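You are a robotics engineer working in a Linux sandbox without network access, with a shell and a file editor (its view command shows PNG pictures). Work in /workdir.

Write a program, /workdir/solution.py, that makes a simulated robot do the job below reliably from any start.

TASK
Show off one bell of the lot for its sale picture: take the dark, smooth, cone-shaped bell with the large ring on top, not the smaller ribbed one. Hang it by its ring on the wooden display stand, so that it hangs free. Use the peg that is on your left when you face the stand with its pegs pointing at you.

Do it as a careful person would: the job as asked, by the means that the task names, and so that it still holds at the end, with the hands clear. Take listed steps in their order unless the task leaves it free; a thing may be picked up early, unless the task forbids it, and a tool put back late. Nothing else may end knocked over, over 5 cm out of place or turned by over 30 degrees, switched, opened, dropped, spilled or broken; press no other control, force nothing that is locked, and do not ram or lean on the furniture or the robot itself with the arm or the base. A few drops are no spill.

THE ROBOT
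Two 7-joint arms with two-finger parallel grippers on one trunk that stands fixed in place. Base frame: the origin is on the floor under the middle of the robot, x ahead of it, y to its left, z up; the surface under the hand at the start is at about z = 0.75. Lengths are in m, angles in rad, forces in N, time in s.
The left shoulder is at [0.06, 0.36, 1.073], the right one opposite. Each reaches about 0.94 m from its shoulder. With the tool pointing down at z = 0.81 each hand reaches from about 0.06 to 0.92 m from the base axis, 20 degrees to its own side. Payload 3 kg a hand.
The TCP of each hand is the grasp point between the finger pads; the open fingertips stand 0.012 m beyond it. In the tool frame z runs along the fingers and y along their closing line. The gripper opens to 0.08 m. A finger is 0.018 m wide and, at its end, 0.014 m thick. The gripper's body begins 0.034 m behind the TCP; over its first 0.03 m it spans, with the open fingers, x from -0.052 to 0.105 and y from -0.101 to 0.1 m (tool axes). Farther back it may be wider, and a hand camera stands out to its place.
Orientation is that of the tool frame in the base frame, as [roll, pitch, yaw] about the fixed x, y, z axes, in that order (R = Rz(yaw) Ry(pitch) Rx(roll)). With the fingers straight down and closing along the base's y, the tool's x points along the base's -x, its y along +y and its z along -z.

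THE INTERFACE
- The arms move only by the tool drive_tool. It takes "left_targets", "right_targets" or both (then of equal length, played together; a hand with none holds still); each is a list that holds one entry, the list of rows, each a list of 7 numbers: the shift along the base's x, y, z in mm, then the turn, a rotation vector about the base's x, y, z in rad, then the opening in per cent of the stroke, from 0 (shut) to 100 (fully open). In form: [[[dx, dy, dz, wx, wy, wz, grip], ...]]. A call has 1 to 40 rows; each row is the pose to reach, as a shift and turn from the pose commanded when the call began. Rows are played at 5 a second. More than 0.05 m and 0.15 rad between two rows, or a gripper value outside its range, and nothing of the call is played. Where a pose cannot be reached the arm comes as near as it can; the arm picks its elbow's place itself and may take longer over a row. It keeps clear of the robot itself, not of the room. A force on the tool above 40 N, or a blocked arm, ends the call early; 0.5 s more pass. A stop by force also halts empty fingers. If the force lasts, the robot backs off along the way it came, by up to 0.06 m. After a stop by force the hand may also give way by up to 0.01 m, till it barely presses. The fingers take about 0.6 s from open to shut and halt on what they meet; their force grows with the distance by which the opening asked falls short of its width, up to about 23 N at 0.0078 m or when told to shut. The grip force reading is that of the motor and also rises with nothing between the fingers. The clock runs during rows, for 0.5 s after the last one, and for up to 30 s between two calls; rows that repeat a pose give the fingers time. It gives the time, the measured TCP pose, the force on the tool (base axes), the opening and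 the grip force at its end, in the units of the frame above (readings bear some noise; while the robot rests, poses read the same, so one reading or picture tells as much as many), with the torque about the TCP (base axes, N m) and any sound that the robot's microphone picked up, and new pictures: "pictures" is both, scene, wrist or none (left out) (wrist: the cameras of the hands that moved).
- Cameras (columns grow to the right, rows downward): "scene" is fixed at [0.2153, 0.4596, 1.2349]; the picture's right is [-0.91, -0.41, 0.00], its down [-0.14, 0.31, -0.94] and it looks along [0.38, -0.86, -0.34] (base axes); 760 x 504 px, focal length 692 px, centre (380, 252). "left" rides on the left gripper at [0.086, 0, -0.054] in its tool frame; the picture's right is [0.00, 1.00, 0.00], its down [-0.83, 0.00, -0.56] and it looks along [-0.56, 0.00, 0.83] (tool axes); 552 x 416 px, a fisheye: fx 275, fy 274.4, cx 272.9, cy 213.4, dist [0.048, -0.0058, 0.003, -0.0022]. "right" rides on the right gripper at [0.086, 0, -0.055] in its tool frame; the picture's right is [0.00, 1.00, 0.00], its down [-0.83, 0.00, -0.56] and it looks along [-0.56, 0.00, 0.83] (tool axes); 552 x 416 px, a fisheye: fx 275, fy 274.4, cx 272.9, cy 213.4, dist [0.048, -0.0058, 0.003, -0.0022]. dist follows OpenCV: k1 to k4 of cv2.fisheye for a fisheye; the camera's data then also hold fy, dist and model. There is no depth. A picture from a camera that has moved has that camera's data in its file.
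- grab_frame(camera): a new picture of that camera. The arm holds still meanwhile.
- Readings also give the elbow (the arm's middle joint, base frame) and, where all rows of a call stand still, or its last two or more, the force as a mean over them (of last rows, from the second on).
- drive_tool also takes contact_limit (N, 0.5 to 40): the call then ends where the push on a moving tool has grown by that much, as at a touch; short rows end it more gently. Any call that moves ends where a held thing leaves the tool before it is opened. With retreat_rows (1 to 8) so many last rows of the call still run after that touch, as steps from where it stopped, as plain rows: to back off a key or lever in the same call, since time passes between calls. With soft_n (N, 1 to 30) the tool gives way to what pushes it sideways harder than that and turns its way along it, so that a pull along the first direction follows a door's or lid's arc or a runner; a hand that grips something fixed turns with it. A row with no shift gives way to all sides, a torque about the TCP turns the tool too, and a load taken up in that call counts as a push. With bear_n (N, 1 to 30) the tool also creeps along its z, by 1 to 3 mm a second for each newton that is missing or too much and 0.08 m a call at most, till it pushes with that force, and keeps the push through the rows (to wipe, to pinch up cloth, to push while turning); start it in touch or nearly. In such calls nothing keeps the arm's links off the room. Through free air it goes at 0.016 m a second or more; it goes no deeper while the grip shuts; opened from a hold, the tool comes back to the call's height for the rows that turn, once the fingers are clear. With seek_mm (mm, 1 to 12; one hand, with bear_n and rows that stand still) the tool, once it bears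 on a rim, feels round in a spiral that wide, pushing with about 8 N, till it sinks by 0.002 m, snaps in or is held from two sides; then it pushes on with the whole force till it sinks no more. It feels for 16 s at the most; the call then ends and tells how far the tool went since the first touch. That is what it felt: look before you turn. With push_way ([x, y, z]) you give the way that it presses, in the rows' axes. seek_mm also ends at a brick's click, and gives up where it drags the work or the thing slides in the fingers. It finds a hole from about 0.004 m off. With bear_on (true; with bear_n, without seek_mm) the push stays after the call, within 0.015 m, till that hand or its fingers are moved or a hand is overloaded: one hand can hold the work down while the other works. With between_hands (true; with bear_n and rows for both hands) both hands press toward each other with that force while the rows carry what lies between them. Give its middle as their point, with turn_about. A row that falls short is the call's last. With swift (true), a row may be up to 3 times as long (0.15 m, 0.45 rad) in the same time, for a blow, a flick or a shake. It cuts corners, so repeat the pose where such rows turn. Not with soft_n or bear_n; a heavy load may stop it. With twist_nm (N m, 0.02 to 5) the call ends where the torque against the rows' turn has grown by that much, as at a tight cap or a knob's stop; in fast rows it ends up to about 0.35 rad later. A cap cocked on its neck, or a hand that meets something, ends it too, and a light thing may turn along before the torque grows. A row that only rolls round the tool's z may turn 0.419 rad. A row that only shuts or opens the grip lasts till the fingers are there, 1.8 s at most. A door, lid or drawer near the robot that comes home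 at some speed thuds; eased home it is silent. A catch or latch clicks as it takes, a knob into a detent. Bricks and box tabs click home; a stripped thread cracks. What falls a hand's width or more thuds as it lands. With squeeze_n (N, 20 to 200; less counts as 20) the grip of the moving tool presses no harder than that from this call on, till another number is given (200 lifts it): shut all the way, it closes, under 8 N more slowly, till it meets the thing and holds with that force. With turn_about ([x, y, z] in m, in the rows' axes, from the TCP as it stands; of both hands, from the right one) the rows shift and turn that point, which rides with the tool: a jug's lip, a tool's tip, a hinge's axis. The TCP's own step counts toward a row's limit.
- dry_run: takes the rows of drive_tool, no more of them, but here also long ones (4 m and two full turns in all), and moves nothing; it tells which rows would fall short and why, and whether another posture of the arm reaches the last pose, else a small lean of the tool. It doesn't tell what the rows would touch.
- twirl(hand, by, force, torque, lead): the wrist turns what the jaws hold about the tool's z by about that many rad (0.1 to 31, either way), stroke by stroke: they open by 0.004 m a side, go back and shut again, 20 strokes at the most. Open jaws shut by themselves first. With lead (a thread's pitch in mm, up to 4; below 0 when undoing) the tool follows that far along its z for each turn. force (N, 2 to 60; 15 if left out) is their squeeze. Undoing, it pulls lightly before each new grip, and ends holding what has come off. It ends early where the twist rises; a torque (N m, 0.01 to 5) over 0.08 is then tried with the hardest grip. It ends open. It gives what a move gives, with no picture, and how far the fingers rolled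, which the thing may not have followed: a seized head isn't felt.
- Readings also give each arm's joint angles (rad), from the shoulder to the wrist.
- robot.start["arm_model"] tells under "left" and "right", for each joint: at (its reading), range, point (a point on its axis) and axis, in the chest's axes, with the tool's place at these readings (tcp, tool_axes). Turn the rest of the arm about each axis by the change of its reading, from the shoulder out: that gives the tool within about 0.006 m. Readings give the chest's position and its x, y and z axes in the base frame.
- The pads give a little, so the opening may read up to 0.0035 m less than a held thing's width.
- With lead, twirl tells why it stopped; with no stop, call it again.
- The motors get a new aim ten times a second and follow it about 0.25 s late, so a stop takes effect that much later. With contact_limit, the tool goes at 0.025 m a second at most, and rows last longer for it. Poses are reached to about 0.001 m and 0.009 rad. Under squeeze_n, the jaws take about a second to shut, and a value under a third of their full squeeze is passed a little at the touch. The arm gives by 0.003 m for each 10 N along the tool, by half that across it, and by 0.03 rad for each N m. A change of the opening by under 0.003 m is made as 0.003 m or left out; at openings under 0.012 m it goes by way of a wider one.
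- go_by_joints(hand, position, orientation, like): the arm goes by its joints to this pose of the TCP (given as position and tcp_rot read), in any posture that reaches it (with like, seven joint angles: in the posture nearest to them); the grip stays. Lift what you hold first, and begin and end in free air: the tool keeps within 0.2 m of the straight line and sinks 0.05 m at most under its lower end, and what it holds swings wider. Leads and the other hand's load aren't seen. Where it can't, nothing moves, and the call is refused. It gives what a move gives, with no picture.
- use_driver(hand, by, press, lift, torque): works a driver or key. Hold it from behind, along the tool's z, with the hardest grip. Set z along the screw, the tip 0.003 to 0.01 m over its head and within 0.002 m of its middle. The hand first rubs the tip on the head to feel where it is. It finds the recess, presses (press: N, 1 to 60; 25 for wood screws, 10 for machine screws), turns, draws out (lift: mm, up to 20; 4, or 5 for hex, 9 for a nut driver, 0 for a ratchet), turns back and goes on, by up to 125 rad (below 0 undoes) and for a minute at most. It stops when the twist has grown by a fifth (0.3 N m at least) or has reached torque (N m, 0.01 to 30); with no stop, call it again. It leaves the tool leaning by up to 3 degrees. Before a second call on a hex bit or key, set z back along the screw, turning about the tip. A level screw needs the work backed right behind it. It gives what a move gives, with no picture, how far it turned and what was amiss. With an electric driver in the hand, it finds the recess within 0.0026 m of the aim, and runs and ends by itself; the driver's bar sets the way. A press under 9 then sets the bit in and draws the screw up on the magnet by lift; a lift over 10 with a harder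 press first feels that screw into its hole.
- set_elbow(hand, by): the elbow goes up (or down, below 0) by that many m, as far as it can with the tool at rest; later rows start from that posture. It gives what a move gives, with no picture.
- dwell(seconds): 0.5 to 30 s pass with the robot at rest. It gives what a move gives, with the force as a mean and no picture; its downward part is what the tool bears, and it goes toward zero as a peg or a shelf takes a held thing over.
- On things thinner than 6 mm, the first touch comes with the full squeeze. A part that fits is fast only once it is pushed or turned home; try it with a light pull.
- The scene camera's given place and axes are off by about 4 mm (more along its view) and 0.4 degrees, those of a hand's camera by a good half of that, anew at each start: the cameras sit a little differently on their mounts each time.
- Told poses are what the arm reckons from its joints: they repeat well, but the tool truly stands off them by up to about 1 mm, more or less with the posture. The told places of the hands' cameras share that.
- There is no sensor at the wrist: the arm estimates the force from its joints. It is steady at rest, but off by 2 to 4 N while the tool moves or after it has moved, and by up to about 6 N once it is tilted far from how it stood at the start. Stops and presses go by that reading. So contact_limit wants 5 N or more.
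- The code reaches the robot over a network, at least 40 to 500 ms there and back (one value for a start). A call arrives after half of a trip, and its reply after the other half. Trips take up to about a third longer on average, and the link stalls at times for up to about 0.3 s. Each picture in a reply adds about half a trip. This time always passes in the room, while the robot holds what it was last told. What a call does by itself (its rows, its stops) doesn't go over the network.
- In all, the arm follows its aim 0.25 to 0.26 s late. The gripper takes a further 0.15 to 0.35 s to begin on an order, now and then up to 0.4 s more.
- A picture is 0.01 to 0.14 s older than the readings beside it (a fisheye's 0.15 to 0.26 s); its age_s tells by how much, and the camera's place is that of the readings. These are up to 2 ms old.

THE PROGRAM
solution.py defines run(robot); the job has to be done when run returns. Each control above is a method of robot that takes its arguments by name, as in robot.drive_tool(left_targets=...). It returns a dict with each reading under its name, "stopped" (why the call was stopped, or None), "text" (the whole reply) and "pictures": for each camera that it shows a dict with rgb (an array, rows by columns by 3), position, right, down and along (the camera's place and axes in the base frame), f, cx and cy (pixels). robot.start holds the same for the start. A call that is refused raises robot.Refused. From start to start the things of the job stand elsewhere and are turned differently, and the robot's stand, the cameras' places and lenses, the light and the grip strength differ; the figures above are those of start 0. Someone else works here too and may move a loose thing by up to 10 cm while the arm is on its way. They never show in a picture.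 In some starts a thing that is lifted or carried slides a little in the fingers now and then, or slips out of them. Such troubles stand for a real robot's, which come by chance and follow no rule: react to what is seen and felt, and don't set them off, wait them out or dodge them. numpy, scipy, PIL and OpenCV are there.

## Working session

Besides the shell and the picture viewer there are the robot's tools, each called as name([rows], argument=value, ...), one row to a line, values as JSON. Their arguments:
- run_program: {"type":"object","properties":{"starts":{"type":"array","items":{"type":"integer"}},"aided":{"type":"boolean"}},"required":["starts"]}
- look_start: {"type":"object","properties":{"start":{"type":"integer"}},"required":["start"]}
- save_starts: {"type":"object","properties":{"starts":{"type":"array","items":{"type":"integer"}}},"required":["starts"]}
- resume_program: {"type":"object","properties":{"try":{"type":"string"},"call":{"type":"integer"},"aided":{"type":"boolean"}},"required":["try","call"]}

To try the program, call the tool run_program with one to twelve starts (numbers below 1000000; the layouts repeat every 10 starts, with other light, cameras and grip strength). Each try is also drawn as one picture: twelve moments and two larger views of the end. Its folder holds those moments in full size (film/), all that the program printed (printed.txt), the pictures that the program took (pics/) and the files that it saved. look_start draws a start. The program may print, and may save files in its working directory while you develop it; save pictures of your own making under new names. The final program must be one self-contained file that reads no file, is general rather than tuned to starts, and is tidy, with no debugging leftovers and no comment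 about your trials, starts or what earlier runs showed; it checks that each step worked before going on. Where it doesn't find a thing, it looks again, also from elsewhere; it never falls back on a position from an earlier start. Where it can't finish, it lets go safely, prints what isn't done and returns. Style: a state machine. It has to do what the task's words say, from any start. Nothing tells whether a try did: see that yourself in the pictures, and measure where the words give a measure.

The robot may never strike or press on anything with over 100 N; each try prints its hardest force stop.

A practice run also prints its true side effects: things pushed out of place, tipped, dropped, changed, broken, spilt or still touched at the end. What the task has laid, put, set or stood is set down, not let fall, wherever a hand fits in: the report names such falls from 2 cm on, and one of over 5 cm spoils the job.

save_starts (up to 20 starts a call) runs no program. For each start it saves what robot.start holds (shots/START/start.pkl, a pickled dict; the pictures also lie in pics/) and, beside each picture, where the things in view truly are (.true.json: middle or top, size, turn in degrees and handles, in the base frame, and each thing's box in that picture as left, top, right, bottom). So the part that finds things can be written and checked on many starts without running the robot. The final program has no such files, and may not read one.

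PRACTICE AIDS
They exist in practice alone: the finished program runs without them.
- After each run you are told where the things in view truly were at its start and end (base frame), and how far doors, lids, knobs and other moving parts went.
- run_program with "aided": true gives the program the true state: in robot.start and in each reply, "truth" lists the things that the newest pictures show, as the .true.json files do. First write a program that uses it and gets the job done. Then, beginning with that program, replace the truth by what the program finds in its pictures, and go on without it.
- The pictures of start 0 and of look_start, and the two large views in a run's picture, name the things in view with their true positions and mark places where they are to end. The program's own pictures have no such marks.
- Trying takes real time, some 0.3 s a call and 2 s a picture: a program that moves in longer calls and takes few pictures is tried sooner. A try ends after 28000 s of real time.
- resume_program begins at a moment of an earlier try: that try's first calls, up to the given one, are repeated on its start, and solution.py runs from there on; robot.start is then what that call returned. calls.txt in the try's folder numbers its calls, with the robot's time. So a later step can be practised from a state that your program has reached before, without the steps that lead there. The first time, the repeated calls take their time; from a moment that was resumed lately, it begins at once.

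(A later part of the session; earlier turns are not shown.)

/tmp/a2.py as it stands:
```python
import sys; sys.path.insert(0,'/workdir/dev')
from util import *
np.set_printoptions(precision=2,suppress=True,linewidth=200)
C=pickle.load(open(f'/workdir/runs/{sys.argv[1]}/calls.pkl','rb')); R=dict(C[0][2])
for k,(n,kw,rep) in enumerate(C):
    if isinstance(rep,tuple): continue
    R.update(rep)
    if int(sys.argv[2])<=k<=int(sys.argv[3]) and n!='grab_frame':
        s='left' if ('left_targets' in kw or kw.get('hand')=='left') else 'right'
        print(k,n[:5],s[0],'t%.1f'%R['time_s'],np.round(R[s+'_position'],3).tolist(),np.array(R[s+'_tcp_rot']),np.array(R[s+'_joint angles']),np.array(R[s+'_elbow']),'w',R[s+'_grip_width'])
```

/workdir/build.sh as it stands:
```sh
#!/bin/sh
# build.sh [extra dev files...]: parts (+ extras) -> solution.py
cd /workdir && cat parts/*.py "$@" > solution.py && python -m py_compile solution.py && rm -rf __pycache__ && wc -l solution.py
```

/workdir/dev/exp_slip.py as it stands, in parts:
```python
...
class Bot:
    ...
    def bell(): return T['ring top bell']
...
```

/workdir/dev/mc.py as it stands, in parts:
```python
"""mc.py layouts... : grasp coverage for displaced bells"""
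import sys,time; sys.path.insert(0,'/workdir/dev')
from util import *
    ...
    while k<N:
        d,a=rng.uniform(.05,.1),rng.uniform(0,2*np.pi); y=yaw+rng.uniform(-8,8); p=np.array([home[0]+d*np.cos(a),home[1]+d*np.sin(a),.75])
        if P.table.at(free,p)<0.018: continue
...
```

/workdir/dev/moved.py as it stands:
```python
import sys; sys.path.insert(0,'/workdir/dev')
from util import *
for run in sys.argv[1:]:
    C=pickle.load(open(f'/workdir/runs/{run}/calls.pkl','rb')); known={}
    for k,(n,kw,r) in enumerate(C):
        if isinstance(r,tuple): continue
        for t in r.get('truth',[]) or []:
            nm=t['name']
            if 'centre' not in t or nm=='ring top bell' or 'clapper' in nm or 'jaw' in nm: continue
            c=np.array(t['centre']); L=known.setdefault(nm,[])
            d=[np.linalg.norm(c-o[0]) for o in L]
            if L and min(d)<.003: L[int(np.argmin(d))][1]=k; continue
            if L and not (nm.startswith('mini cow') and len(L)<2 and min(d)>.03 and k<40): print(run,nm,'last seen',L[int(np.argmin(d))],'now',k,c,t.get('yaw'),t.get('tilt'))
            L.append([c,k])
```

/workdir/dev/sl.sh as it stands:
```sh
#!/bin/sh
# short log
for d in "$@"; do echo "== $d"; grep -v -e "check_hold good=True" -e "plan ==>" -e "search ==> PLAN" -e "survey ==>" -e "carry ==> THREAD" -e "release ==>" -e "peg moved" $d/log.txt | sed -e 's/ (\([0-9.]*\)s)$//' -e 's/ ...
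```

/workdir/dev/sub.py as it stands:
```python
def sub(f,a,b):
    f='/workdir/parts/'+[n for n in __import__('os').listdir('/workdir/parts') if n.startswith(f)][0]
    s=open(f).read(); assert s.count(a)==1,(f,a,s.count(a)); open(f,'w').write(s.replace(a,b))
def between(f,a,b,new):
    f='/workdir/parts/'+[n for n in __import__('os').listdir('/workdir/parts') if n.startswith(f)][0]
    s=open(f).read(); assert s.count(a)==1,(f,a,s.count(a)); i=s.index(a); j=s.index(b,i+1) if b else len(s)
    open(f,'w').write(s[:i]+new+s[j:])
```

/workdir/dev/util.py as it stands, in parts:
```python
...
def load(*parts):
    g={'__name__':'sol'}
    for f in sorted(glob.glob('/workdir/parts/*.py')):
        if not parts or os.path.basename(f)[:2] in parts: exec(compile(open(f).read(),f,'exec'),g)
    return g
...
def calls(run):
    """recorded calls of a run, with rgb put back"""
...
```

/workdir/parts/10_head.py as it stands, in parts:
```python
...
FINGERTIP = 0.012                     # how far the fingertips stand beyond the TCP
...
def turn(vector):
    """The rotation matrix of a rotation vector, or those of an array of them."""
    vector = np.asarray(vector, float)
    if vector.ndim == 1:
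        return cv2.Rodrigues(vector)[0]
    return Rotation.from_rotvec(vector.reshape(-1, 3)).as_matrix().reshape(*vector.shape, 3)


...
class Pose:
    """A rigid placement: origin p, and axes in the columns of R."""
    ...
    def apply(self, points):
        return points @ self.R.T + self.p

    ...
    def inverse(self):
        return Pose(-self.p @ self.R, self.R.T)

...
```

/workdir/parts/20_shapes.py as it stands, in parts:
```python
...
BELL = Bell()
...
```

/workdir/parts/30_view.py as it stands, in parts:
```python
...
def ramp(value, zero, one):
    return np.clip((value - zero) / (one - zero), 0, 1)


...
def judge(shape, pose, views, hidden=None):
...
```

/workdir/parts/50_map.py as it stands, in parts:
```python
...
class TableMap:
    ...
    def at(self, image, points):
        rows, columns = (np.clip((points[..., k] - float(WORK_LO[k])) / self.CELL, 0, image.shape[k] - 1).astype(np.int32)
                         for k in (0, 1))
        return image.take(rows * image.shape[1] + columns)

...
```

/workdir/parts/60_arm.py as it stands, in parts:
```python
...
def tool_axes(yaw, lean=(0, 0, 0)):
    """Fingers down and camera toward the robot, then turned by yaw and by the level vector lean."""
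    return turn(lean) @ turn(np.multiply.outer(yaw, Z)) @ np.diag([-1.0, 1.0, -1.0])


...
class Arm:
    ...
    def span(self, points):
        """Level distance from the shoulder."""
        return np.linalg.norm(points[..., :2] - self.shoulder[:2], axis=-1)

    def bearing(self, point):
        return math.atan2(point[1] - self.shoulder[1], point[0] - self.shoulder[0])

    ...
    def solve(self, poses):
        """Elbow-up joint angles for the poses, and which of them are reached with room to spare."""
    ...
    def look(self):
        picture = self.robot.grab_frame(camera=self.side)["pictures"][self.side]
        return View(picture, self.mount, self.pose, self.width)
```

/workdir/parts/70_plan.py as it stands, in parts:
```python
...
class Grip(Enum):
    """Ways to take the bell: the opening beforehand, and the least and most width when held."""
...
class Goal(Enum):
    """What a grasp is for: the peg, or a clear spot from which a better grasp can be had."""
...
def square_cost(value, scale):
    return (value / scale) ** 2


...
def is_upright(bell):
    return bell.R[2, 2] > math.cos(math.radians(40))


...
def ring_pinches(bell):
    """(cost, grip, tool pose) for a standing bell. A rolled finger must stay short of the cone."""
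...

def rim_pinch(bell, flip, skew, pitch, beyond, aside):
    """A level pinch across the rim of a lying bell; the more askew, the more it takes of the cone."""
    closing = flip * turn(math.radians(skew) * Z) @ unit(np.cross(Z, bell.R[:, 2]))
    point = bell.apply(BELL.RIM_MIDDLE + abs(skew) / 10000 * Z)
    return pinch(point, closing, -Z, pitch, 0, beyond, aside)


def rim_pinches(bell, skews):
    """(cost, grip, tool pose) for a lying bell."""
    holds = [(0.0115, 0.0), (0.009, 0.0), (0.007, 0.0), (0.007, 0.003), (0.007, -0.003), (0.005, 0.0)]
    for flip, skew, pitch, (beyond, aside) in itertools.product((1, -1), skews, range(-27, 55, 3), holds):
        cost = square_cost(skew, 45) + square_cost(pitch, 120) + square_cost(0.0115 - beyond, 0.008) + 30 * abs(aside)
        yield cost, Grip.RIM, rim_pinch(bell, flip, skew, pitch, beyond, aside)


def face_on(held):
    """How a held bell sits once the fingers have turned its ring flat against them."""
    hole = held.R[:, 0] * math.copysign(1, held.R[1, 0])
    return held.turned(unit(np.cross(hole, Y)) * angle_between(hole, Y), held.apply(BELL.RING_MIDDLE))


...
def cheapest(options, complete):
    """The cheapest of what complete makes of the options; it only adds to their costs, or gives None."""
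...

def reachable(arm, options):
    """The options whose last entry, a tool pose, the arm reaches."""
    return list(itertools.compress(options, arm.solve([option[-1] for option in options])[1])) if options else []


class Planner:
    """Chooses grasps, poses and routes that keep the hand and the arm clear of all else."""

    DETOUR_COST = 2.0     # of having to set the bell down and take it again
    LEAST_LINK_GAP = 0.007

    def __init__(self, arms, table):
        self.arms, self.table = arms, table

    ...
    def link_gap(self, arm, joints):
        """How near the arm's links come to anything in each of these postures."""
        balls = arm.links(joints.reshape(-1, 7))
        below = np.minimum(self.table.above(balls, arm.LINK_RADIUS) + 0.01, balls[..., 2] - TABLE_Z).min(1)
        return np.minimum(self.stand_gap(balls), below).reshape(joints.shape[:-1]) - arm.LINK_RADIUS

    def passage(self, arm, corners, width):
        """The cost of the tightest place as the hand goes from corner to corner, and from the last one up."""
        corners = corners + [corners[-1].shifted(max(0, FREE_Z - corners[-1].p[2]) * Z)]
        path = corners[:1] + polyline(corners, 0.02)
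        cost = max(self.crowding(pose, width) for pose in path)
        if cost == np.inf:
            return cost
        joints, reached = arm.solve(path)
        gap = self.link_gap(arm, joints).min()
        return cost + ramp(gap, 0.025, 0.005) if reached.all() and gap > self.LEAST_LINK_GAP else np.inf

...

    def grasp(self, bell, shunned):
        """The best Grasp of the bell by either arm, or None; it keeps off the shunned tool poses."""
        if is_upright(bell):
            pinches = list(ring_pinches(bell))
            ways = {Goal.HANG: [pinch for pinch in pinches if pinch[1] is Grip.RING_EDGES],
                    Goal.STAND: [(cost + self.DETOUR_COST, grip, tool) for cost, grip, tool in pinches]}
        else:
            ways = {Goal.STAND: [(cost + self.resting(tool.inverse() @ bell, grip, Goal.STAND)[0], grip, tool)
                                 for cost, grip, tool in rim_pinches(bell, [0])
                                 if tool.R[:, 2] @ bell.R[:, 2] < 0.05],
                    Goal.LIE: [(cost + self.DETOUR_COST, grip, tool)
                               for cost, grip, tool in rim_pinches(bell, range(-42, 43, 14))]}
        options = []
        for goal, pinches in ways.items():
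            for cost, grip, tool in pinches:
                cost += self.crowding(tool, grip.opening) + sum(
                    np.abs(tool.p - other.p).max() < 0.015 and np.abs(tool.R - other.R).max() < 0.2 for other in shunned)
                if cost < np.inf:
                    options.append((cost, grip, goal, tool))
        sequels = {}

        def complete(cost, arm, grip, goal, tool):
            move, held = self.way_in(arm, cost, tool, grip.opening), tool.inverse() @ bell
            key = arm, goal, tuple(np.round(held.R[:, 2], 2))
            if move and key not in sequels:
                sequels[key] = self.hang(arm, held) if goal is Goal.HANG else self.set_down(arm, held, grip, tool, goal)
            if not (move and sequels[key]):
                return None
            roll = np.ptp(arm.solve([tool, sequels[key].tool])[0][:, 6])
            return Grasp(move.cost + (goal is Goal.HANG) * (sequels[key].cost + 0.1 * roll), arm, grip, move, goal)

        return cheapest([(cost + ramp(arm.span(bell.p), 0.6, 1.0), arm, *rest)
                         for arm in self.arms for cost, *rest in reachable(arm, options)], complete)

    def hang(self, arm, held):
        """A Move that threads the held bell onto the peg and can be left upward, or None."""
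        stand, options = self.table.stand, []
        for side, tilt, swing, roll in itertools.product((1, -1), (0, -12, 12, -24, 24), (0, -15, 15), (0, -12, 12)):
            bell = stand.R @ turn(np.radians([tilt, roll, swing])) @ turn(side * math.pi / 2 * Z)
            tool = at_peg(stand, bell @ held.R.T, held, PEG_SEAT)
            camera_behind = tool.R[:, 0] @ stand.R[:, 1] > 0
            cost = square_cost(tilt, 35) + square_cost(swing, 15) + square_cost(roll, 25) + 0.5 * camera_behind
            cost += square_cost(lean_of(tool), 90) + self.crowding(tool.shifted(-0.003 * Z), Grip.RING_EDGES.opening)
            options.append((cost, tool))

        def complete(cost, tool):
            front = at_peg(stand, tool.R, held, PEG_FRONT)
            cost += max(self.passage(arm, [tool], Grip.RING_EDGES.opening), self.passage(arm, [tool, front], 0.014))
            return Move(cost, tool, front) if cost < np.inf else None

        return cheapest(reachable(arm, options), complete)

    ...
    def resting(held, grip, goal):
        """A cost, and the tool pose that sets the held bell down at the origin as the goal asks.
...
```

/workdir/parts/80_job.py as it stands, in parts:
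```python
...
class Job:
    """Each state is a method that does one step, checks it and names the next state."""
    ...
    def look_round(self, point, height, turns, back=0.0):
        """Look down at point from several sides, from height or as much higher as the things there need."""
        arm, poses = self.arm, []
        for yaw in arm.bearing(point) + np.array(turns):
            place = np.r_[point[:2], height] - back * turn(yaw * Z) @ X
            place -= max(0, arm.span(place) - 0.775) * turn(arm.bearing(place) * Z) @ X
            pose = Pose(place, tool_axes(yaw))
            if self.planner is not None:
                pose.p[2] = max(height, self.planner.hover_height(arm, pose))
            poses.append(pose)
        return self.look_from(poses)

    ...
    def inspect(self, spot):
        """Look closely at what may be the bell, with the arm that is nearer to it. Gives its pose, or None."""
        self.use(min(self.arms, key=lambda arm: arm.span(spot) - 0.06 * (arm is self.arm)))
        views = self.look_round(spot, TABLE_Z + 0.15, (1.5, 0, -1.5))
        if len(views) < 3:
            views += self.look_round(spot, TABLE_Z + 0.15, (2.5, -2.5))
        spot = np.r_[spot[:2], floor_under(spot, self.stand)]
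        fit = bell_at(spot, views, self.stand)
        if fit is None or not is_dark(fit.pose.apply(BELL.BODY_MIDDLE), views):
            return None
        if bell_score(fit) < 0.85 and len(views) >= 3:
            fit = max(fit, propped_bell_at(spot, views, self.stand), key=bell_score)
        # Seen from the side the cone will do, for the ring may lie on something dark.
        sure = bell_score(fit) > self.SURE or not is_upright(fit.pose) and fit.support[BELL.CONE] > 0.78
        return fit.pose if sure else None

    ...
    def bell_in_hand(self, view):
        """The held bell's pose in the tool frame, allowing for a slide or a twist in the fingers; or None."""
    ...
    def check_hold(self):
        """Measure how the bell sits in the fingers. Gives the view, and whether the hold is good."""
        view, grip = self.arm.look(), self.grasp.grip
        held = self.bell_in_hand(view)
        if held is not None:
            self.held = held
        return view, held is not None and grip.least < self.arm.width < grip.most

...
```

View /tmp/a.png

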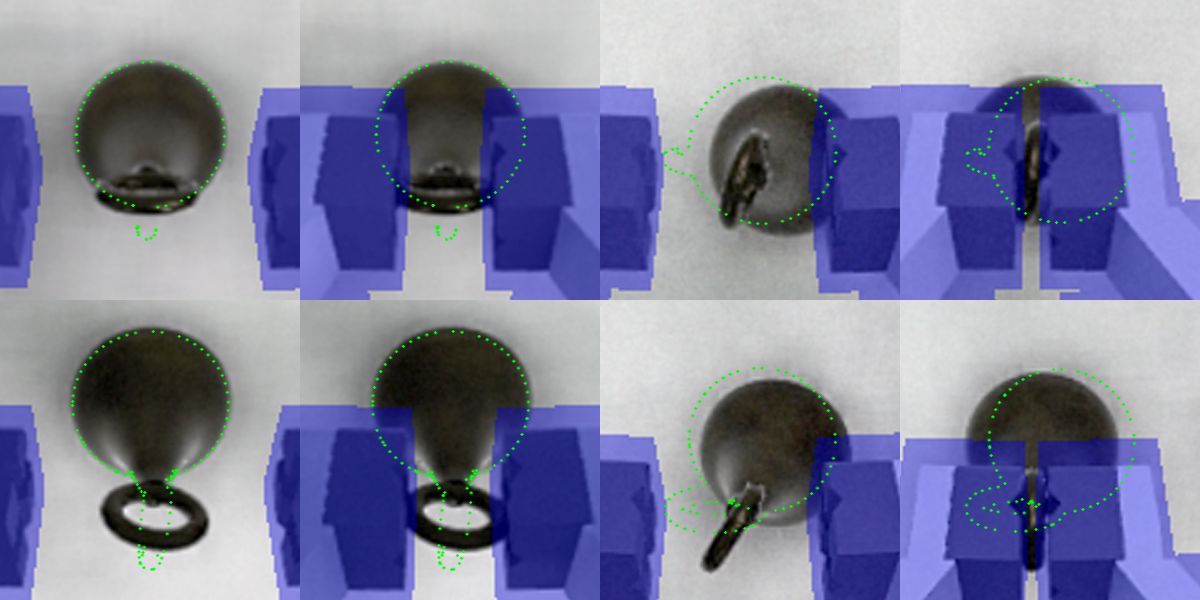

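```bash
cd /workdir && sed -i 's/y=yaw+rng.uniform(-8,8)/y=yaw+90+rng.uniform(-8,8)/' dev/mc.py && python - <<'E'
import sys; sys.path.insert(0,'/workdir/dev')
from sub import *
sub('70','''def rim_pinch(bell, flip''','''def tip_pinches(bell, bearing):
    """(cost, grip, tool pose) for a standing bell that only the tips of a strongly leaning hand get at."""
    ring, side = bell.apply(BELL.RING_MIDDLE), turn(bearing * Z) @ Y
    holds = [(0.006, 0.0)] + list(itertools.product((0.002, -0.001), (0.0, 0.004, -0.004)))
    ways = np.radians([0, -15, 15, -30, 30, -50, 50, -80, 80, -130, 130, 180])
    for way, lean, yaw in itertools.product(ways, np.radians(range(26, 57, 6)), np.radians(range(0, 360, 15))):
        R = tool_axes(bearing + yaw, -lean * turn(way * Z) @ side)
        twist = math.acos(min(1, abs(R[:, 1] @ bell.R[:, 0])))
        cost = square_cost(R[2, 1], 0.5) + square_cost(lean, 1.0) + square_cost(twist, 1.5)
        for beyond, aside in holds:
            shallow = (0.008 - beyond) * (100 + 100 * twist) + 50 * abs(aside)
            yield cost + shallow, Grip.RING_FACES, Pose(ring + R @ [aside, 0, beyond - FINGERTIP], R)


def rim_pinch(bell, flip''')
between('70','    def grasp(self, bell, shunned):','        options = []\n        for goal, pinches','''    def grasp(self, bell, shunned):
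        """The best Grasp of the bell by either arm, or None; it keeps off the shunned tool poses."""
        if not is_upright(bell):
            righting = [(cost + self.resting(tool.inverse() @ bell, grip, Goal.STAND)[0], grip, tool)
                        for cost, grip, tool in rim_pinches(bell, [0]) if tool.R[:, 2] @ bell.R[:, 2] < 0.05]
            return self.best_of(bell, shunned, righting, Goal.STAND, rim_pinches(bell, range(-42, 43, 14)), Goal.LIE)
        pinches = list(ring_pinches(bell))
        in_sight = [(cost, grip, tool) for cost, grip, tool in pinches
                    if grip is Grip.RING_EDGES and tool.R[:, 0] @ bell.R[:, 2] < 0.52]
        best = self.best_of(bell, shunned, in_sight, Goal.HANG, pinches, Goal.STAND)
        if best is None or best.cost > 4.5:
            bearing = min(self.arms, key=lambda arm: arm.span(bell.p)).bearing(bell.p)
            best = self.best_of(bell, shunned, in_sight, Goal.HANG, [*pinches, *tip_pinches(bell, bearing)], Goal.STAND)
        return best

    def best_of(self, bell, shunned, direct, direct_goal, detours, detour_goal):
        """The best Grasp by one of the pinches that lead straight on, or by one of those that need a detour."""
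        ways = {direct_goal: direct, detour_goal: [(cost + self.DETOUR_COST, *rest) for cost, *rest in detours]}
''')
sub('70','''            key = arm, goal, tuple''','''            held = face_on(held) if grip is Grip.RING_FACES else held
            key = arm, goal, tuple''')
sub('70','''        return cheapest([(cost + ramp(arm.span(bell.p), 0.6, 1.0), arm, *rest)
                         for arm in self.arms for cost, *rest in reachable(arm, options)], complete)
''','''        return cheapest([(cost + arm.effort(bell.p), arm, *rest)
                         for arm in self.arms for cost, *rest in self.reachable(arm, options)], complete)
''')
between('70','def reachable(arm, options):','class Planner:','')
sub('70','''    def passage(self''','''    def reachable(self, arm, options):
        """The options that are of finite cost, and whose tool pose the arm reaches with its links clear."""
        options = [option for option in options if option[0] < np.inf]
        if not options:
            return []
        joints, reached = arm.solve([option[-1] for option in options])
        return list(itertools.compress(options, reached & (self.link_gap(arm, joints) > self.LEAST_LINK_GAP)))

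    def passage(self''')
sub('70','''                if cost < np.inf:
                    options.append((cost, grip, goal, tool))''','''                options.append((cost, grip, goal, tool))''')
s=open('/workdir/parts/70_plan.py').read().replace('cheapest(reachable(','cheapest(self.reachable('); open('/workdir/parts/70_plan.py','w').write(s)
sub('60','''    def bearing(self, point):''','''    def effort(self, point):
        """A cost for working at a point that is far from the shoulder or very near it."""
        return ramp(self.span(point), 0.6, 1.0) + ramp(self.span(point), 0.42, 0.32)

    def bearing(self, point):''')
sub('80',"key=lambda arm: arm.span(spot) - 0.06 * (arm is self.arm)))","key=lambda arm: arm.effort(spot) - 0.15 * (arm is self.arm)))")
sub('80',"with the arm that is nearer to it.","with the arm that is better placed.")
sub('80',"""            place -= max(0, arm.span(place) - 0.775) * turn(arm.bearing(place) * Z) @ X
""","""            place += (np.clip(arm.span(place), 0.37, 0.775) - arm.span(place)) * turn(arm.bearing(place) * Z) @ X
""")
sub('80','''        view, grip = self.arm.look(), self.grasp.grip
        held = self.bell_in_hand(view)
''','''        view, grip = self.arm.look(), self.grasp.grip
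        held = self.bell_in_hand(view)
        if held is None and judge(BELL, view.tool @ self.held, [view]).seen[BELL.CONE] < 30:
            held = self.held    # the fingers hide it, so their width alone tells
''')
E
export OMP_NUM_THREADS=1; (python dev/mc.py 1 3 5 > /tmp/mc1.txt & python dev/mc.py 4 7 > /tmp/mc2.txt; wait); cat /tmp/mc1.txt /tmp/mc2.txt > /tmp/mc0.txt; wc -l /tmp/mc0.txt; grep -c None /tmp/mc0.txt;  grep None /tmp/mc0.txt | sort -k5 | awk '{printf "%s %s %s %s %s | ", $1,$2,$3,$5,$7}'; echo; grep -v None /tmp/mc0.txt | sort -k5 | tail -24
```

```text
150 /tmp/mc0.txt
26
1.30 0.917 0.061 0.908 (3s) | 1.25 0.961 0.219 0.911 (2s) | 1.8 0.959 0.208 0.911 (2s) | 7.29 0.904 0.015 0.911 (7s) | 4.11 0.940 0.102 0.917 (2s) | 7.1 0.908 0.012 0.917 (6s) | 4.24 0.939 0.095 0.918 (2s) | 4.19 0.961 0.173 0.920 (2s) | 4.26 0.945 0.109 0.920 (2s) | 1.27 0.944 0.091 0.924 (2s) | 4.14 0.963 0.162 0.924 (2s) | 1.15 0.966 0.161 0.927 (2s) | 1.16 0.946 0.084 0.928 (2s) | 4.17 0.970 0.160 0.931 (2s) | 4.12 0.961 0.117 0.933 (2s) | 4.20 0.954 0.090 0.934 (2s) | 4.28 0.958 0.099 0.935 (2s) | 4.5 0.962 0.116 0.935 (2s) | 4.25 0.977 0.163 0.938 (1s) | 4.3 0.958 0.084 0.939 (2s) | 1.22 0.987 0.193 0.941 (1s) | 1.1 0.974 0.135 0.941 (2s) | 4.13 0.967 0.109 0.941 (2s) | 1.14 0.968 0.093 0.947 (2s) | 1.20 0.971 0.098 0.947 (2s) | 4.27 0.986 0.122 0.956 (1s) | 
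5.22 0.942 -0.296 span 0.884 RING_EDGES HANG cost 2.1 lean 32 yaw 147 roll -12 (2s)
7.18 0.880 0.025 span 0.886 RING_FACES STAND cost 4.1 lean 37 yaw 131 roll -12 (2s)
3.16 0.920 0.146 span 0.886 RING_FACES STAND cost 4.9 lean 32 yaw -75 roll 32 (3s)
4.23 0.894 0.062 span 0.886 RING_FACES STAND cost 5.4 lean 38 yaw 90 roll -32 (2s)
3.12 0.896 0.060 span 0.888 RING_FACES STAND cost 6.0 lean 38 yaw 90 roll -32 (3s)
3.14 0.914 0.112 span 0.889 RING_FACES STAND cost 4.7 lean 32 yaw 105 roll -31 (3s)
3.7 0.912 0.105 span 0.889 RING_FACES STAND cost 4.9 lean 32 yaw -105 roll 31 (2s)
1.21 0.909 0.096 span 0.889 RING_FACES STAND cost 6.4 lean 38 yaw -105 roll 36 (3s)
3.5 0.907 0.081 span 0.891 RING_FACES STAND cost 5.5 lean 44 yaw 105 roll -29 (2s)
5.6 0.945 -0.233 span 0.894 RING_EDGES HANG cost 2.5 lean 36 yaw 127 roll -30 (1s)
7.19 0.898 0.049 span 0.894 RING_EDGES STAND cost 5.0 lean 38 yaw 38 roll -30 (11s)
5.10 0.952 -0.263 span 0.897 RING_EDGES HANG cost 2.6 lean 38 yaw 127 roll -30 (1s)
1.4 0.918 0.093 span 0.898 RING_FACES STAND cost 7.3 lean 38 yaw 75 roll -38 (2s)
4.29 0.910 0.062 span 0.900 RING_FACES STAND cost 7.1 lean 38 yaw -90 roll 36 (3s)
7.8 0.886 -0.001 span 0.901 RING_FACES STAND cost 4.8 lean 56 yaw 137 roll -8 (6s)
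3.30 0.938 0.155 span 0.901 RING_FACES STAND cost 6.3 lean 38 yaw -180 roll -0 (3s)
1.5 0.950 0.212 span 0.902 RING_FACES STAND cost 6.3 lean 38 yaw -45 roll 26 (2s)
1.12 0.926 0.106 span 0.903 RING_FACES STAND cost 7.4 lean 44 yaw -135 roll 37 (2s)
4.4 0.912 0.060 span 0.904 RING_FACES STAND cost 7.8 lean 44 yaw -165 roll 20 (2s)
7.10 0.911 0.052 span 0.905 RING_FACES STAND cost 6.5 lean 44 yaw 120 roll -29 (7s)
7.28 0.907 0.039 span 0.905 RING_FACES STAND cost 6.5 lean 44 yaw 120 roll -29 (7s)
7.9 0.895 0.006 span 0.907 RING_FACES STAND cost 6.0 lean 56 yaw 135 roll -12 (7s)
5.18 0.964 -0.269 span 0.908 RING_FACES STAND cost 4.9 lean 50 yaw -180 roll -0 (3s)
1.13 0.954 0.187 span 0.910 RING_FACES STAND cost 7.9 lean 44 yaw -180 roll -0 (2s)
```

```bash
cd /workdir && ./build.sh dev/hooks.py dev/trace.py
```

```text
1932 solution.py
```

run_program(starts=[13,17,33], aided=true)

```text
start 13: the program ran to its end; ended at 184 s after 96 calls; force stops 0; side effects: none; picture: runs/021_start13/film.png
truly, at the start (base frame, m): ring top bell middle [0.843, 0.142, 0.774], turned 69.0 degrees; left peg of the display stand top [0.504, 0.054, 0.939], turned -24.0 degrees; brass turtle middle [0.583, 0.311, 0.757], turned -50.0 degrees; ball can lid middle [0.729, 0.535, 0.957], turned -55.0 degrees; small chain bell clapper middle [0.663, -0.134, 0.753], turned to 0.0 degrees (shut -26.0, open 26.0); small chain bell middle [0.676, -0.131, 0.756], turned to -0.2 degrees (shut 0.0, open 360.0); medium chain bell clapper middle [0.736, -0.155, 0.754], turned to 0.0 degrees (shut -25.0, open 25.0); medium chain bell middle [0.75, -0.153, 0.757], turned to -1.3 degrees (shut 0.0, open 360.0); mini cow bell clip jaw middle [0.772, -0.086, 0.793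], turned to -0.0 degrees (shut 0.0, open 32.0); tennis ball middle [0.73, 0.533, 0.918], turned -90.0 degrees; bead chain middle [0.792, -0.227, 0.758], turned -90.0 degrees; large chain bell middle [0.783, -0.176, 0.759], turned to 0.3 degrees (shut 0.0, open 360.0); mini cow bell clip middle [0.777, -0.085, 0.787], turned to -0.6 degrees (shut -55.0, open 55.0); large poly bag middle [0.563, 0.444, 0.752]; makeup brush middle [0.74, -0.37, 0.766], turned -10.0 degrees; mini cow bell clip jaw middle [0.754, -0.049, 0.793], turned to -0.0 degrees (shut 0.0, open 32.0)
truly, at the end (base frame, m): ring top bell middle [0.505, 0.055, 0.922], turned 158.0 degrees; left peg of the display stand top [0.504, 0.054, 0.939], turned -24.0 degrees; postal scale tare button middle [0.494, -0.535, 0.769], slid to -0.0 (shut 0.0, open 0.002); ball can lid middle [0.729, 0.535, 0.957], turned -55.0 degrees; large poly bag middle [0.562, 0.444, 0.752]; postal scale middle [0.58, -0.48, 0.759], turned -90.0 degrees; tennis ball middle [0.73, 0.533, 0.918], turned -90.0 degrees; pen middle [0.515, -0.625, 0.755], turned -30.0 degrees; brass turtle middle [0.583, 0.311, 0.757], turned -50.0 degrees
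truly, parts that move: small chain bell clapper turns from -26 (shut) to 26 (open) degrees: 0 at the start, 0 to 0 on the way, 0 at the end; small chain bell turns from 0 (shut) to 360 (open) degrees: -0.2 at the start, -0.2 to -0.2 on the way, -0.2 at the end; medium chain bell clapper turns from -25 (shut) to 25 (open) degrees: 0 at the start, 0 to 0 on the way, 0 at the end; medium chain bell turns from 0 (shut) to 360 (open) degrees: -1.3 at the start, -1.3 to -1.3 on the way, -1.3 at the end; mini cow bell clip jaw turns from 0 (shut) to 32 (open) degrees: -0 at the start, -0 to -0 on the way, -0 at the end; large chain bell turns from 0 (shut) to 360 (open) degrees: 0.3 at the start, 0.3 to 0.3 on the way, 0.3 at the end; mini cow bell clip turns from -55 (shut) to 55 (open) degrees: -0.6 at the start, -0.6 to -0.6 on the way, -0.6 at the end; mini cow bell clip jaw turns from 0 (shut) to 32 (open) degrees: -0 at the start, -0 to -0 on the way, -0 at the end
The bell hangs by its ring on the left peg.

start 17: the program ran to its end; ended at 103 s after 58 calls; force stops 0; side effects: none; picture: runs/021_start17/film.png
truly, at the start (base frame, m): ring top bell middle [0.843, 0.061, 0.774], turned 98.0 degrees; left peg of the display stand top [0.623, -0.074, 0.939], turned 104.0 degrees; postal scale tare button middle [0.644, -0.285, 0.769], slid to -0.0 (shut 0.0, open 0.002); display stand middle [0.609, -0.026, 0.849], turned 104.0 degrees; pen middle [0.665, -0.375, 0.755], turned -30.0 degrees; tiny chain bell middle [0.775, 0.217, 0.756], turned to 0.0 degrees (shut 0.0, open 360.0); tiny string bell middle [0.763, 0.354, 0.761], turned to 0.1 degrees (shut 0.0, open 360.0); postal scale middle [0.73, -0.23, 0.759], turned -90.0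 degrees
truly, at the end (base frame, m): ring top bell middle [0.623, -0.074, 0.922], turned 106.0 degrees; left peg of the display stand top [0.623, -0.074, 0.939], turned 104.0 degrees
truly, parts that move: postal scale tare button slides from 0 (shut) to 2 (open) mm: -0 at the start, -0 to -0 on the way, -0 at the end; tiny chain bell turns from 0 (shut) to 360 (open) degrees: 0 at the start, 0 to 0 on the way, 0 at the end; tiny string bell turns from 0 (shut) to 360 (open) degrees: 0.1 at the start, 0.1 to 0.1 on the way, 0.1 at the end; small chain bell clapper turns from -26 (shut) to 26 (open) degrees: 0 at the start, 0 to 0 on the way, 0 at the end; small chain bell turns from 0 (shut) to 360 (open) degrees: -0.2 at the start, -0.2 to -0.2 on the way, -0.2 at the end; medium chain bell clapper turns from -25 (shut) to 25 (open) degrees: 0 at the start, 0 to 0 on the way, 0 at the end; medium chain bell turns from 0 (shut) to 360 (open) degrees: -1.3 at the start, -1.3 to -1.3 on the way, -1.3 at the end; mini cow bell clip jaw turns from 0 (shut) to 32 (open) degrees: -0 at the start, -0 to -0 on the way, -0 at the end
The bell hangs by its ring on the left peg.

start 33: the program ran to its end; ended at 121 s after 65 calls; force stops 0; side effects: none; picture: runs/021_start33/film.png
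truly, at the start (base frame, m): ring top bell middle [0.843, 0.142, 0.774], turned 69.0 degrees; left peg of the display stand top [0.504, 0.054, 0.939], turned -24.0 degrees; small chain bell middle [0.676, -0.131, 0.756], turned to -0.2 degrees (shut 0.0, open 360.0); ball can lid middle [0.729, 0.535, 0.957], turned -55.0 degrees; mini cow bell clip jaw middle [0.772, -0.086, 0.793], turned to -0.0 degrees (shut 0.0, open 32.0); medium chain bell middle [0.75, -0.153, 0.757], turned to -1.3 degrees (shut 0.0, open 360.0); mini cow bell clip middle [0.777, -0.085, 0.787], turned to -0.6 degrees (shut -55.0, open 55.0); mini cow bell clip jaw middle [0.754, -0.049, 0.793], turned to -0.0 degrees (shut 0.0, open 32.0); large chain bell middle [0.783, -0.176, 0.759], turned to 0.3 degrees (shut 0.0, open 360.0); mini cow bell clip middle [0.759, -0.048, 0.787], turned to -0.6 degrees (shut -55.0, open 55.0); bead chain middle [0.792, -0.227, 0.758], turned -90.0 degrees; tennis ball middle [0.73, 0.533, 0.918], turned -90.0 degrees; flower handle bell middle [0.819, -0.118, 0.804], turned -86.0 degrees; tiny chain bell middle [0.625, -0.033, 0.756], turned to 0.0 degrees (shut 0.0, open 360.0); mini cow bell middle [0.775, -0.085, 0.762], turned -83.0 degrees; brass turtle middle [0.583, 0.311, 0.757], turned -50.0 degrees
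truly, at the end (base frame, m): ring top bell middle [0.505, 0.057, 0.922], turned -177.0 degrees; left peg of the display stand top [0.504, 0.054, 0.939], turned -24.0 degrees; postal scale tare button middle [0.494, -0.535, 0.769], slid to -0.0 (shut 0.0, open 0.002); large poly bag middle [0.562, 0.444, 0.752]; postal scale middle [0.58, -0.48, 0.759], turned -90.0 degrees; pen middle [0.515, -0.625, 0.755], turned -30.0 degrees; tennis ball middle [0.73, 0.533, 0.918], turned -90.0 degrees; brass turtle middle [0.583, 0.311, 0.757], turned -50.0 degrees
truly, parts that move: small chain bell turns from 0 (shut) to 360 (open) degrees: -0.2 at the start, -0.2 to -0.2 on the way, -0.2 at the end; mini cow bell clip jaw turns from 0 (shut) to 32 (open) degrees: -0 at the start, -0 to -0 on the way, -0 at the end; medium chain bell turns from 0 (shut) to 360 (open) degrees: -1.3 at the start, -1.3 to -1.3 on the way, -1.3 at the end; mini cow bell clip turns from -55 (shut) to 55 (open) degrees: -0.6 at the start, -0.6 to -0.6 on the way, -0.6 at the end; mini cow bell clip jaw turns from 0 (shut) to 32 (open) degrees: -0 at the start, -0 to -0 on the way, -0 at the end; large chain bell turns from 0 (shut) to 360 (open) degrees: 0.3 at the start, 0.3 to 0.3 on the way, 0.3 at the end; mini cow bell clip turns from -55 (shut) to 55 (open) degrees: -0.6 at the start, -0.6 to -0.6 on the way, -0.6 at the end; tiny chain bell turns from 0 (shut) to 360 (open) degrees: 0 at the start, 0 to 0 on the way, 0 at the end
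The bell hangs by its ring on the left peg.
```

```bash
cd /workdir; for s in 13 17 33; do dev/sl.sh runs/021_start$s | grep -v 'spot .*None' | cut -c1-140 | head -24; done; python dev/moved.py 021_start{13,17,33} | grep -v 'tennis ball'; cat dev/hooks.py dev/trace.py | cut -c1-170
```

```text
== runs/021_start13
[27] calibrate left stand [550.7  34.7 750.1] tilt 0 mount [ 0.7  0.1  3.5 -2.9 -2.   0.4]
[33] inspect spot [0.843 0.142] -> [843.4 142.  748.9] tilt 0
[33] grasp left RING_EDGES HANG cost 3.06 pick 2.66 pitch 25 roll -12 yaw -40 in [-0.07  0.02  0.13]
[39] grasp left RING_EDGES HANG cost 2.94 pick 2.53 pitch 25 roll -12 yaw -40 in [-0.07  0.02  0.13]
[53] take ==> SET_DOWN t=92 left w=0.0087 TRUE [0.843, 0.145, 0.776] y114 t12
[53] route held: 15 rows, bell low mm 8 23 22 8 9 11 14 16
[55] route held: 1 rows, bell low mm 16
  [58] STOP stopped in row 5 (left hand): the force on the tool changed by as much as was asked; the commanded pose now lies on the row's li
[60] set_down ==> SEARCH t=110 left w=0.0264 TRUE [0.496, 0.443, 0.775] y112 t2
[62] untwist left
[74] inspect spot [0.496 0.443] -> [496.8 443.  751. ] tilt 2
[74] grasp left RING_EDGES HANG cost 0.16 pick 0.00 pitch 1 roll 1 yaw 20 in [-0.    0.    0.07]
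[85] take ==> CARRY t=160 left w=0.0138 TRUE [0.496, 0.443, 0.776] y113 t2
[85] route held: 20 rows, bell low mm 8 8 8 8 8 8 8 36 98 134
[90] thread ==> RELEASE t=173 left w=0.0138 TRUE [0.504, 0.055, 0.922] y158 t0
[95] hanging_bell 0.96 [0.94 1.   1.  ] depth 25.8 miss [ 0.8 -0.1 -1.3]
[95] verify ==> DONE t=181 left w=0.0360 TRUE [0.505, 0.055, 0.922] y158 t0
[96] finish DONE
== runs/021_start17
[28] calibrate left stand [609.7 -25.9 750. ] tilt 0 mount [ 1.2  1.   2.6  8.8 -0.1 -5.4]
[34] inspect spot [0.845 0.061] -> [843.3  61.4 749.3] tilt 1
[34] grasp left RING_EDGES HANG cost 1.09 pick 0.79 pitch -9 roll -12 yaw -171 in [-0.    0.01  0.07]
[46] take ==> CARRY t=73 left w=0.0139 TRUE [0.843, 0.061, 0.774] y98 t0
[46] route held: 19 rows, bell low mm 8 8 8 8 9 8 33 85 122 155
[51] thread ==> RELEASE t=87 left w=0.0139 TRUE [0.622, -0.071, 0.922] y106 t12
[56] hanging_bell 0.98 [0.99 1.   0.96] depth 25.2 miss [-0.2 -0.2 -1.5]
[56] verify ==> DONE t=95 left w=0.0360 TRUE [0.623, -0.074, 0.922] y106 t0
[58] finish DONE
== runs/021_start33
[27] calibrate left stand [550.2  35.9 750. ] tilt 0 mount [ 2.2  1.8  1.4  0.  -0.8 -3.9]
[33] inspect spot [0.843 0.143] -> [842.9 142.8 749.2] tilt 0
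[33] grasp left RING_EDGES HANG cost 3.09 pick 2.69 pitch 25 roll -12 yaw -39 in [-0.07  0.02  0.13]
[39] grasp left RING_EDGES HANG cost 3.06 pick 2.66 pitch 25 roll -12 yaw -39 in [-0.07  0.02  0.13]
[53] take ==> CARRY t=93 left w=0.0136 TRUE [0.843, 0.142, 0.774] y69 t0
[53] route held: 34 rows, bell low mm 10 26 15 25 34 20 8 8 8 8 8 8 8 8 59 112 137
[59] thread ==> RELEASE t=110 left w=0.0133 TRUE [0.503, 0.05, 0.923] y172 t17
[64] hanging_bell 0.98 [0.97 1.   0.96] depth 27.6 miss [-0.3 -0.2 -2.1]
[64] verify ==> DONE t=118 left w=0.0363 TRUE [0.505, 0.057, 0.922] y-177 t1
[65] finish DONE


# ===== dev hooks (not part of the final program) =====
import pickle as _pickle, time as _time
_LOG=[]
def log(*a):
    with open('log.txt','a') as f: print(*a,file=f)
class _Rec:
    def __init__(s,r): s._r=r; s.start=r.start; s.Refused=r.Refused; s.n=0; s.calls=[('start',{},s._strip(r.start))]; s.truth={}; s._t(r.start)
    def _t(s,rep):
        for t in rep.get('truth',[]) or []: s.truth[t['name']]=t
    def _strip(s,rep):
        d=dict(rep); d['pictures']={k:{a:b for a,b in v.items() if a!='rgb'} for k,v in (rep.get('pictures') or {}).items()}; return d
    def __getattr__(s,name):
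        def f(**kw):
            s.n+=1
            try: rep=getattr(s._r,name)(**kw)
            except s._r.Refused as e:
                s.calls.append((name,kw,('refused',str(e)))); log('  [%d] REFUSED'%s.n,name,e); raise
            s.calls.append((name,kw,s._strip(rep))); s._t(rep)
            if rep.get('stopped'): log('  [%d] STOP'%s.n,rep['stopped'])
            return rep
        return f
_run=run
def run(robot):
    global REC
    REC=_Rec(robot); np.set_printoptions(precision=4,suppress=True,linewidth=200)
    try: _run(REC)
    finally: _pickle.dump(REC.calls,open('calls.pkl','wb'))


# ===== dev trace =====
def _d(p): return '%s tilt %.0f'%(np.round(p.p*1000,1),math.degrees(angle_between(p.R[:,2],Z)))
def _tr():
    t=REC.truth.get('ring top bell'); return '' if not t else 'TRUE %s y%.0f t%s'%(t['centre'],t['yaw'],t.get('tilt'))
def _wrap(cls,name,after):
    f=getattr(cls,name) if isinstance(cls,type) else cls[name]
    def w(*a,**k):
        t0=_time.process_time()
        try: r=f(*a,**k)
        except Exception as e:
            log('[%d] %s raised %s: %s'%(REC.n,name,type(e).__name__,e)); raise
        m=after(r,*a,**k)
        if m: log('[%d] %s %s (%.1fs)'%(REC.n,name,m,_time.process_time()-t0))
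        return r
    if isinstance(cls,type): setattr(cls,name,w)
    else: cls[name]=w
for _n in 'survey search plan take carry thread release verify set_down recover'.split():
    _wrap(Job,_n,lambda r,s: '==> %s t=%.0f %s w=%.4f %s'%(r.name,s.arm.readings['time_s'],s.arm.side,s.arm.width,_tr()))
_wrap(Job,'setback',lambda r,s,t,st: t)
_wrap(Job,'finish',lambda r,s,d: 'DONE' if d else 'NOT DONE '+s.trouble)
_wrap(Job,'calibrate',lambda r,s: '%s stand %s mount %s'%(s.arm.side,_d(s.stand),np.round(s.arm.mount*1000,1)))
_wrap(Job,'inspect',lambda r,s,sp: 'spot %s -> '%np.round(sp[:2],3)+('None' if r is None else _d(r)))
_wrap(Arm,'untwist',lambda r,s: s.side)
_wrap(globals(),'propped_bell_at',lambda r,*a: '%.2f %s'%(bell_score(r),_d(r.pose)))
def _g(r,s,bell,sh=()):
    if not r: return 'None'
    t=r.move.tool; u=-t.R[2]
    return '%s %s %s cost %.2f pick %.2f pitch %.0f roll %.0f yaw %.0f in %s'%(r.arm.side,r.grip.name,r.goal.name,r.cost,r.move.cost,np.degrees(np.arctan2(u[0],u[2])),np.
_wrap(Planner,'grasp',_g)
def _h(r,s):
    h=s.held; m=s.peg_miss(s.arm.pose@h)
    return 'good=%s ring %s rim %s axis %s hole %s w %.4f'%(r[1],np.round(h.apply(BELL.RING_MIDDLE)*1000,1),np.round(h.apply(BELL.RIM_MIDDLE)*1000,1),np.round(h.R[:,2],2)
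_wrap(Job,'check_hold',_h)
_wrap(Job,'stand_in',lambda r,s,v: 'None' if r is None else ('' if np.linalg.norm(r.apply(STAND.PEG_TIP)-s.stand.apply(STAND.PEG_TIP))<.0007 else 'peg moved %s'%np.round(
_wrap(Job,'hanging_bell',lambda r,s,v: '' if r is None else '%.2f %s depth %.1f miss %s'%(held_score(r),np.round(r.support,2),s.peg_miss(r.pose)[0]*1000,np.round(s.peg_mi

def _r(r,s,arm,goal,held=None):
    if held is None: return '' if r else 'None'
    if not r: return 'None (held)'
    return 'held: %d rows, bell low mm %s'%(len(r),' '.join('%.0f'%(((p@held).apply(BELL.points[::23])[:,2].min()-TABLE_Z)*1000) for p in r[::2]))
_wrap(Planner,'route',_r)
def _p(s,rows,**o):
    try: return _play(s,rows,**o)
    except Dropped:
        log('  dropped near',np.round(s.pose.p,3),'w',s.width); raise
_play=Arm.play; Arm.play=_p
```

```bash
cd /workdir && ls dev; cat > dev/mkresume.py <<'E'
"""mkresume.py RUN: dev/resume.py, which gives the program that try's first readings"""
import sys,pickle
R=dict(pickle.load(open(f'/workdir/runs/{sys.argv[1]}/calls.pkl','rb'))[0][2]); R.pop('pictures'); R.pop('truth',None); R.pop('text',None)
open('/workdir/dev/resume.py','w').write(f'''
_FIRST={R!r}
_init=Job.__init__
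def _init2(s,robot):
    now=robot.start; robot.start=_FIRST; _init(s,robot); s.arm.readings.update(now)
    for a in s.arms: a.opening=round(a.width,3)
Job.__init__=_init2
''')
E
python dev/mkresume.py 017_start13; ./build.sh dev/hooks.py dev/trace.py dev/resume.py; dev/sl.sh runs/017_start13 | grep -v 'spot .*None' | cut -c1-140 | head -12; python /tmp/a2.py 017_start13 43 52 | cut -c1-80
```

```text
base.py
cam.py
exp_elbow.py
exp_flip.py
exp_grip.py
exp_hang.py
exp_reach.py
exp_slip.py
exp_survey.py
hooks.py
mc.py
mkmap.py
mont.py
moved.py
sl.sh
sub.py
summ.py
trace.py
util.py
1939 solution.py
== runs/017_start13
[27] calibrate left stand [550.6  34.5 750. ] tilt 0 mount [ 0.3  0.3  3.  -3.1 -1.3  1.1]
[33] inspect spot [0.843 0.142] -> [843.2 141.8 749.7] tilt 0
[33] grasp left RING_EDGES HANG cost 2.41 pick 2.22 pitch 25 roll -12 yaw -40 in [-0.07  0.02  0.13]
[39] grasp left RING_EDGES HANG cost 2.08 pick 2.05 pitch 15 roll -0 yaw -37 in [-0.   -0.    0.07]
[47] setback the bell was not where it had been seen
[47] take ==> SEARCH t=89 left w=0.0366 TRUE [0.915, 0.074, 0.774] y68 t0
[59] inspect spot [0.915 0.074] -> [914.8  74.1 749.8] tilt 1
[59] grasp None
[64] grasp None
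[73] grasp None
[73] setback the hand cannot get at the bell
43 drive l t84.9 [0.843, 0.142, 0.862] [3.14 0.26 2.49] [ 0.37  1.   -0.18  1.13
45 drive l t87.5 [0.842, 0.142, 0.823] [3.14 0.26 2.5 ] [ 0.36  1.07 -0.16  1.11
47 drive l t89.0 [0.842, 0.142, 0.862] [-3.14  0.26  2.49] [ 0.38  1.   -0.2   1
48 drive l t92.9 [0.794, 0.113, 1.04] [ 3.14  0.01 -2.42] [ 0.54  0.92 -0.47  0.
50 drive l t97.4 [0.813, 0.18, 1.04] [ 3.14 -0.    2.19] [ 0.34  0.88 -0.22  0.8
51 drive l t99.0 [0.817, 0.192, 1.04] [-3.14 -0.    1.87] [ 0.3   0.89 -0.17  0.
```

resume_program(try="017_start13", call=48, aided=true)

```text
start 13: the program ran to its end; ended at 114 s after 14 calls; force stops 0; side effects: none; picture: runs/022_start13/film.png
truly, at the start (base frame, m): ring top bell middle [0.843, 0.142, 0.774], turned 69.0 degrees; left peg of the display stand top [0.504, 0.054, 0.939], turned -24.0 degrees; brass turtle middle [0.583, 0.311, 0.757], turned -50.0 degrees; ball can lid middle [0.729, 0.535, 0.957], turned -55.0 degrees; small chain bell clapper middle [0.663, -0.134, 0.753], turned to 0.0 degrees (shut -26.0, open 26.0); small chain bell middle [0.676, -0.131, 0.756], turned to -0.2 degrees (shut 0.0, open 360.0); medium chain bell clapper middle [0.736, -0.155, 0.754], turned to 0.0 degrees (shut -25.0, open 25.0); medium chain bell middle [0.75, -0.153, 0.757], turned to -1.3 degrees (shut 0.0, open 360.0); mini cow bell clip jaw middle [0.772, -0.086, 0.793], turned to -0.0 degrees (shut 0.0, open 32.0); tennis ball middle [0.73, 0.533, 0.918], turned -90.0 degrees; bead chain middle [0.792, -0.227, 0.758], turned -90.0 degrees; large chain bell middle [0.783, -0.176, 0.759], turned to 0.3 degrees (shut 0.0, open 360.0); mini cow bell clip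 middle [0.777, -0.085, 0.787], turned to -0.6 degrees (shut -55.0, open 55.0); large poly bag middle [0.563, 0.444, 0.752]; makeup brush middle [0.74, -0.37, 0.766], turned -10.0 degrees; mini cow bell clip jaw middle [0.754, -0.049, 0.793], turned to -0.0 degrees (shut 0.0, open 32.0)
truly, at the end (base frame, m): ring top bell middle [0.915, 0.074, 0.774], turned 68.0 degrees; left peg of the display stand top [0.504, 0.054, 0.939], turned -24.0 degrees; totem pole bell middle [0.817, 0.049, 0.802], turned -69.0 degrees; small string bell middle [0.74, 0.165, 0.764], turned to -3.0 degrees (shut 0.0, open 360.0); mini cow bell clip jaw middle [0.754, -0.049, 0.793], turned to -0.0 degrees (shut 0.0, open 32.0); mini cow bell clip middle [0.759, -0.048, 0.787], turned to -0.6 degrees (shut -55.0, open 55.0); medium string bell middle [0.856, 0.208, 0.765], turned to -0.1 degrees (shut 0.0, open 360.0); medium string bell clapper middle [0.845, 0.197, 0.756], turned to 0.0 degrees (shut -29.0, open 29.0); ribbed bell middle [0.755, -0.003, 0.766], turned -42.0 degrees; mini cow bell clip jaw middle [0.772, -0.086, 0.793], turned to -0.0 degrees (shut 0.0, open 32.0); mini cow bell clip middle [0.777, -0.085, 0.787], turned to -0.6 degrees (shut -55.0, open 55.0); large string bell middle [0.923, 0.204, 0.766], turned to -0.2 degrees (shut 0.0, open 360.0); large string bell clapper middle [0.909, 0.193, 0.757], turned to 0.0 degrees (shut -28.0, open 28.0); mini cow bell middle [0.757, -0.049, 0.762], turned -81.0 degrees; postal scale tare button middle [0.494, -0.535, 0.769], slid to -0.0 (shut 0.0, open 0.002); tiny string bell middle [0.613, 0.104, 0.761], turned to 0.1 degrees (shut 0.0, open 360.0)
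truly, parts that move: small chain bell clapper turns from -26 (shut) to 26 (open) degrees: 0 at the start, 0 to 0 on the way, 0 at the end; small chain bell turns from 0 (shut) to 360 (open) degrees: -0.2 at the start, -0.2 to -0.2 on the way, -0.2 at the end; medium chain bell clapper turns from -25 (shut) to 25 (open) degrees: 0 at the start, 0 to 0 on the way, 0 at the end; medium chain bell turns from 0 (shut) to 360 (open) degrees: -1.3 at the start, -1.3 to -1.3 on the way, -1.3 at the end; mini cow bell clip jaw turns from 0 (shut) to 32 (open) degrees: -0 at the start, -0 to -0 on the way, -0 at the end; large chain bell turns from 0 (shut) to 360 (open) degrees: 0.3 at the start, 0.3 to 0.3 on the way, 0.3 at the end; mini cow bell clip turns from -55 (shut) to 55 (open) degrees: -0.6 at the start, -0.6 to -0.6 on the way, -0.6 at the end; mini cow bell clip jaw turns from 0 (shut) to 32 (open) degrees: -0 at the start, -0 to -0 on the way, -0 at the end
Not done: the bell does not hang on the left peg, because the arm fell short of its aim.
```

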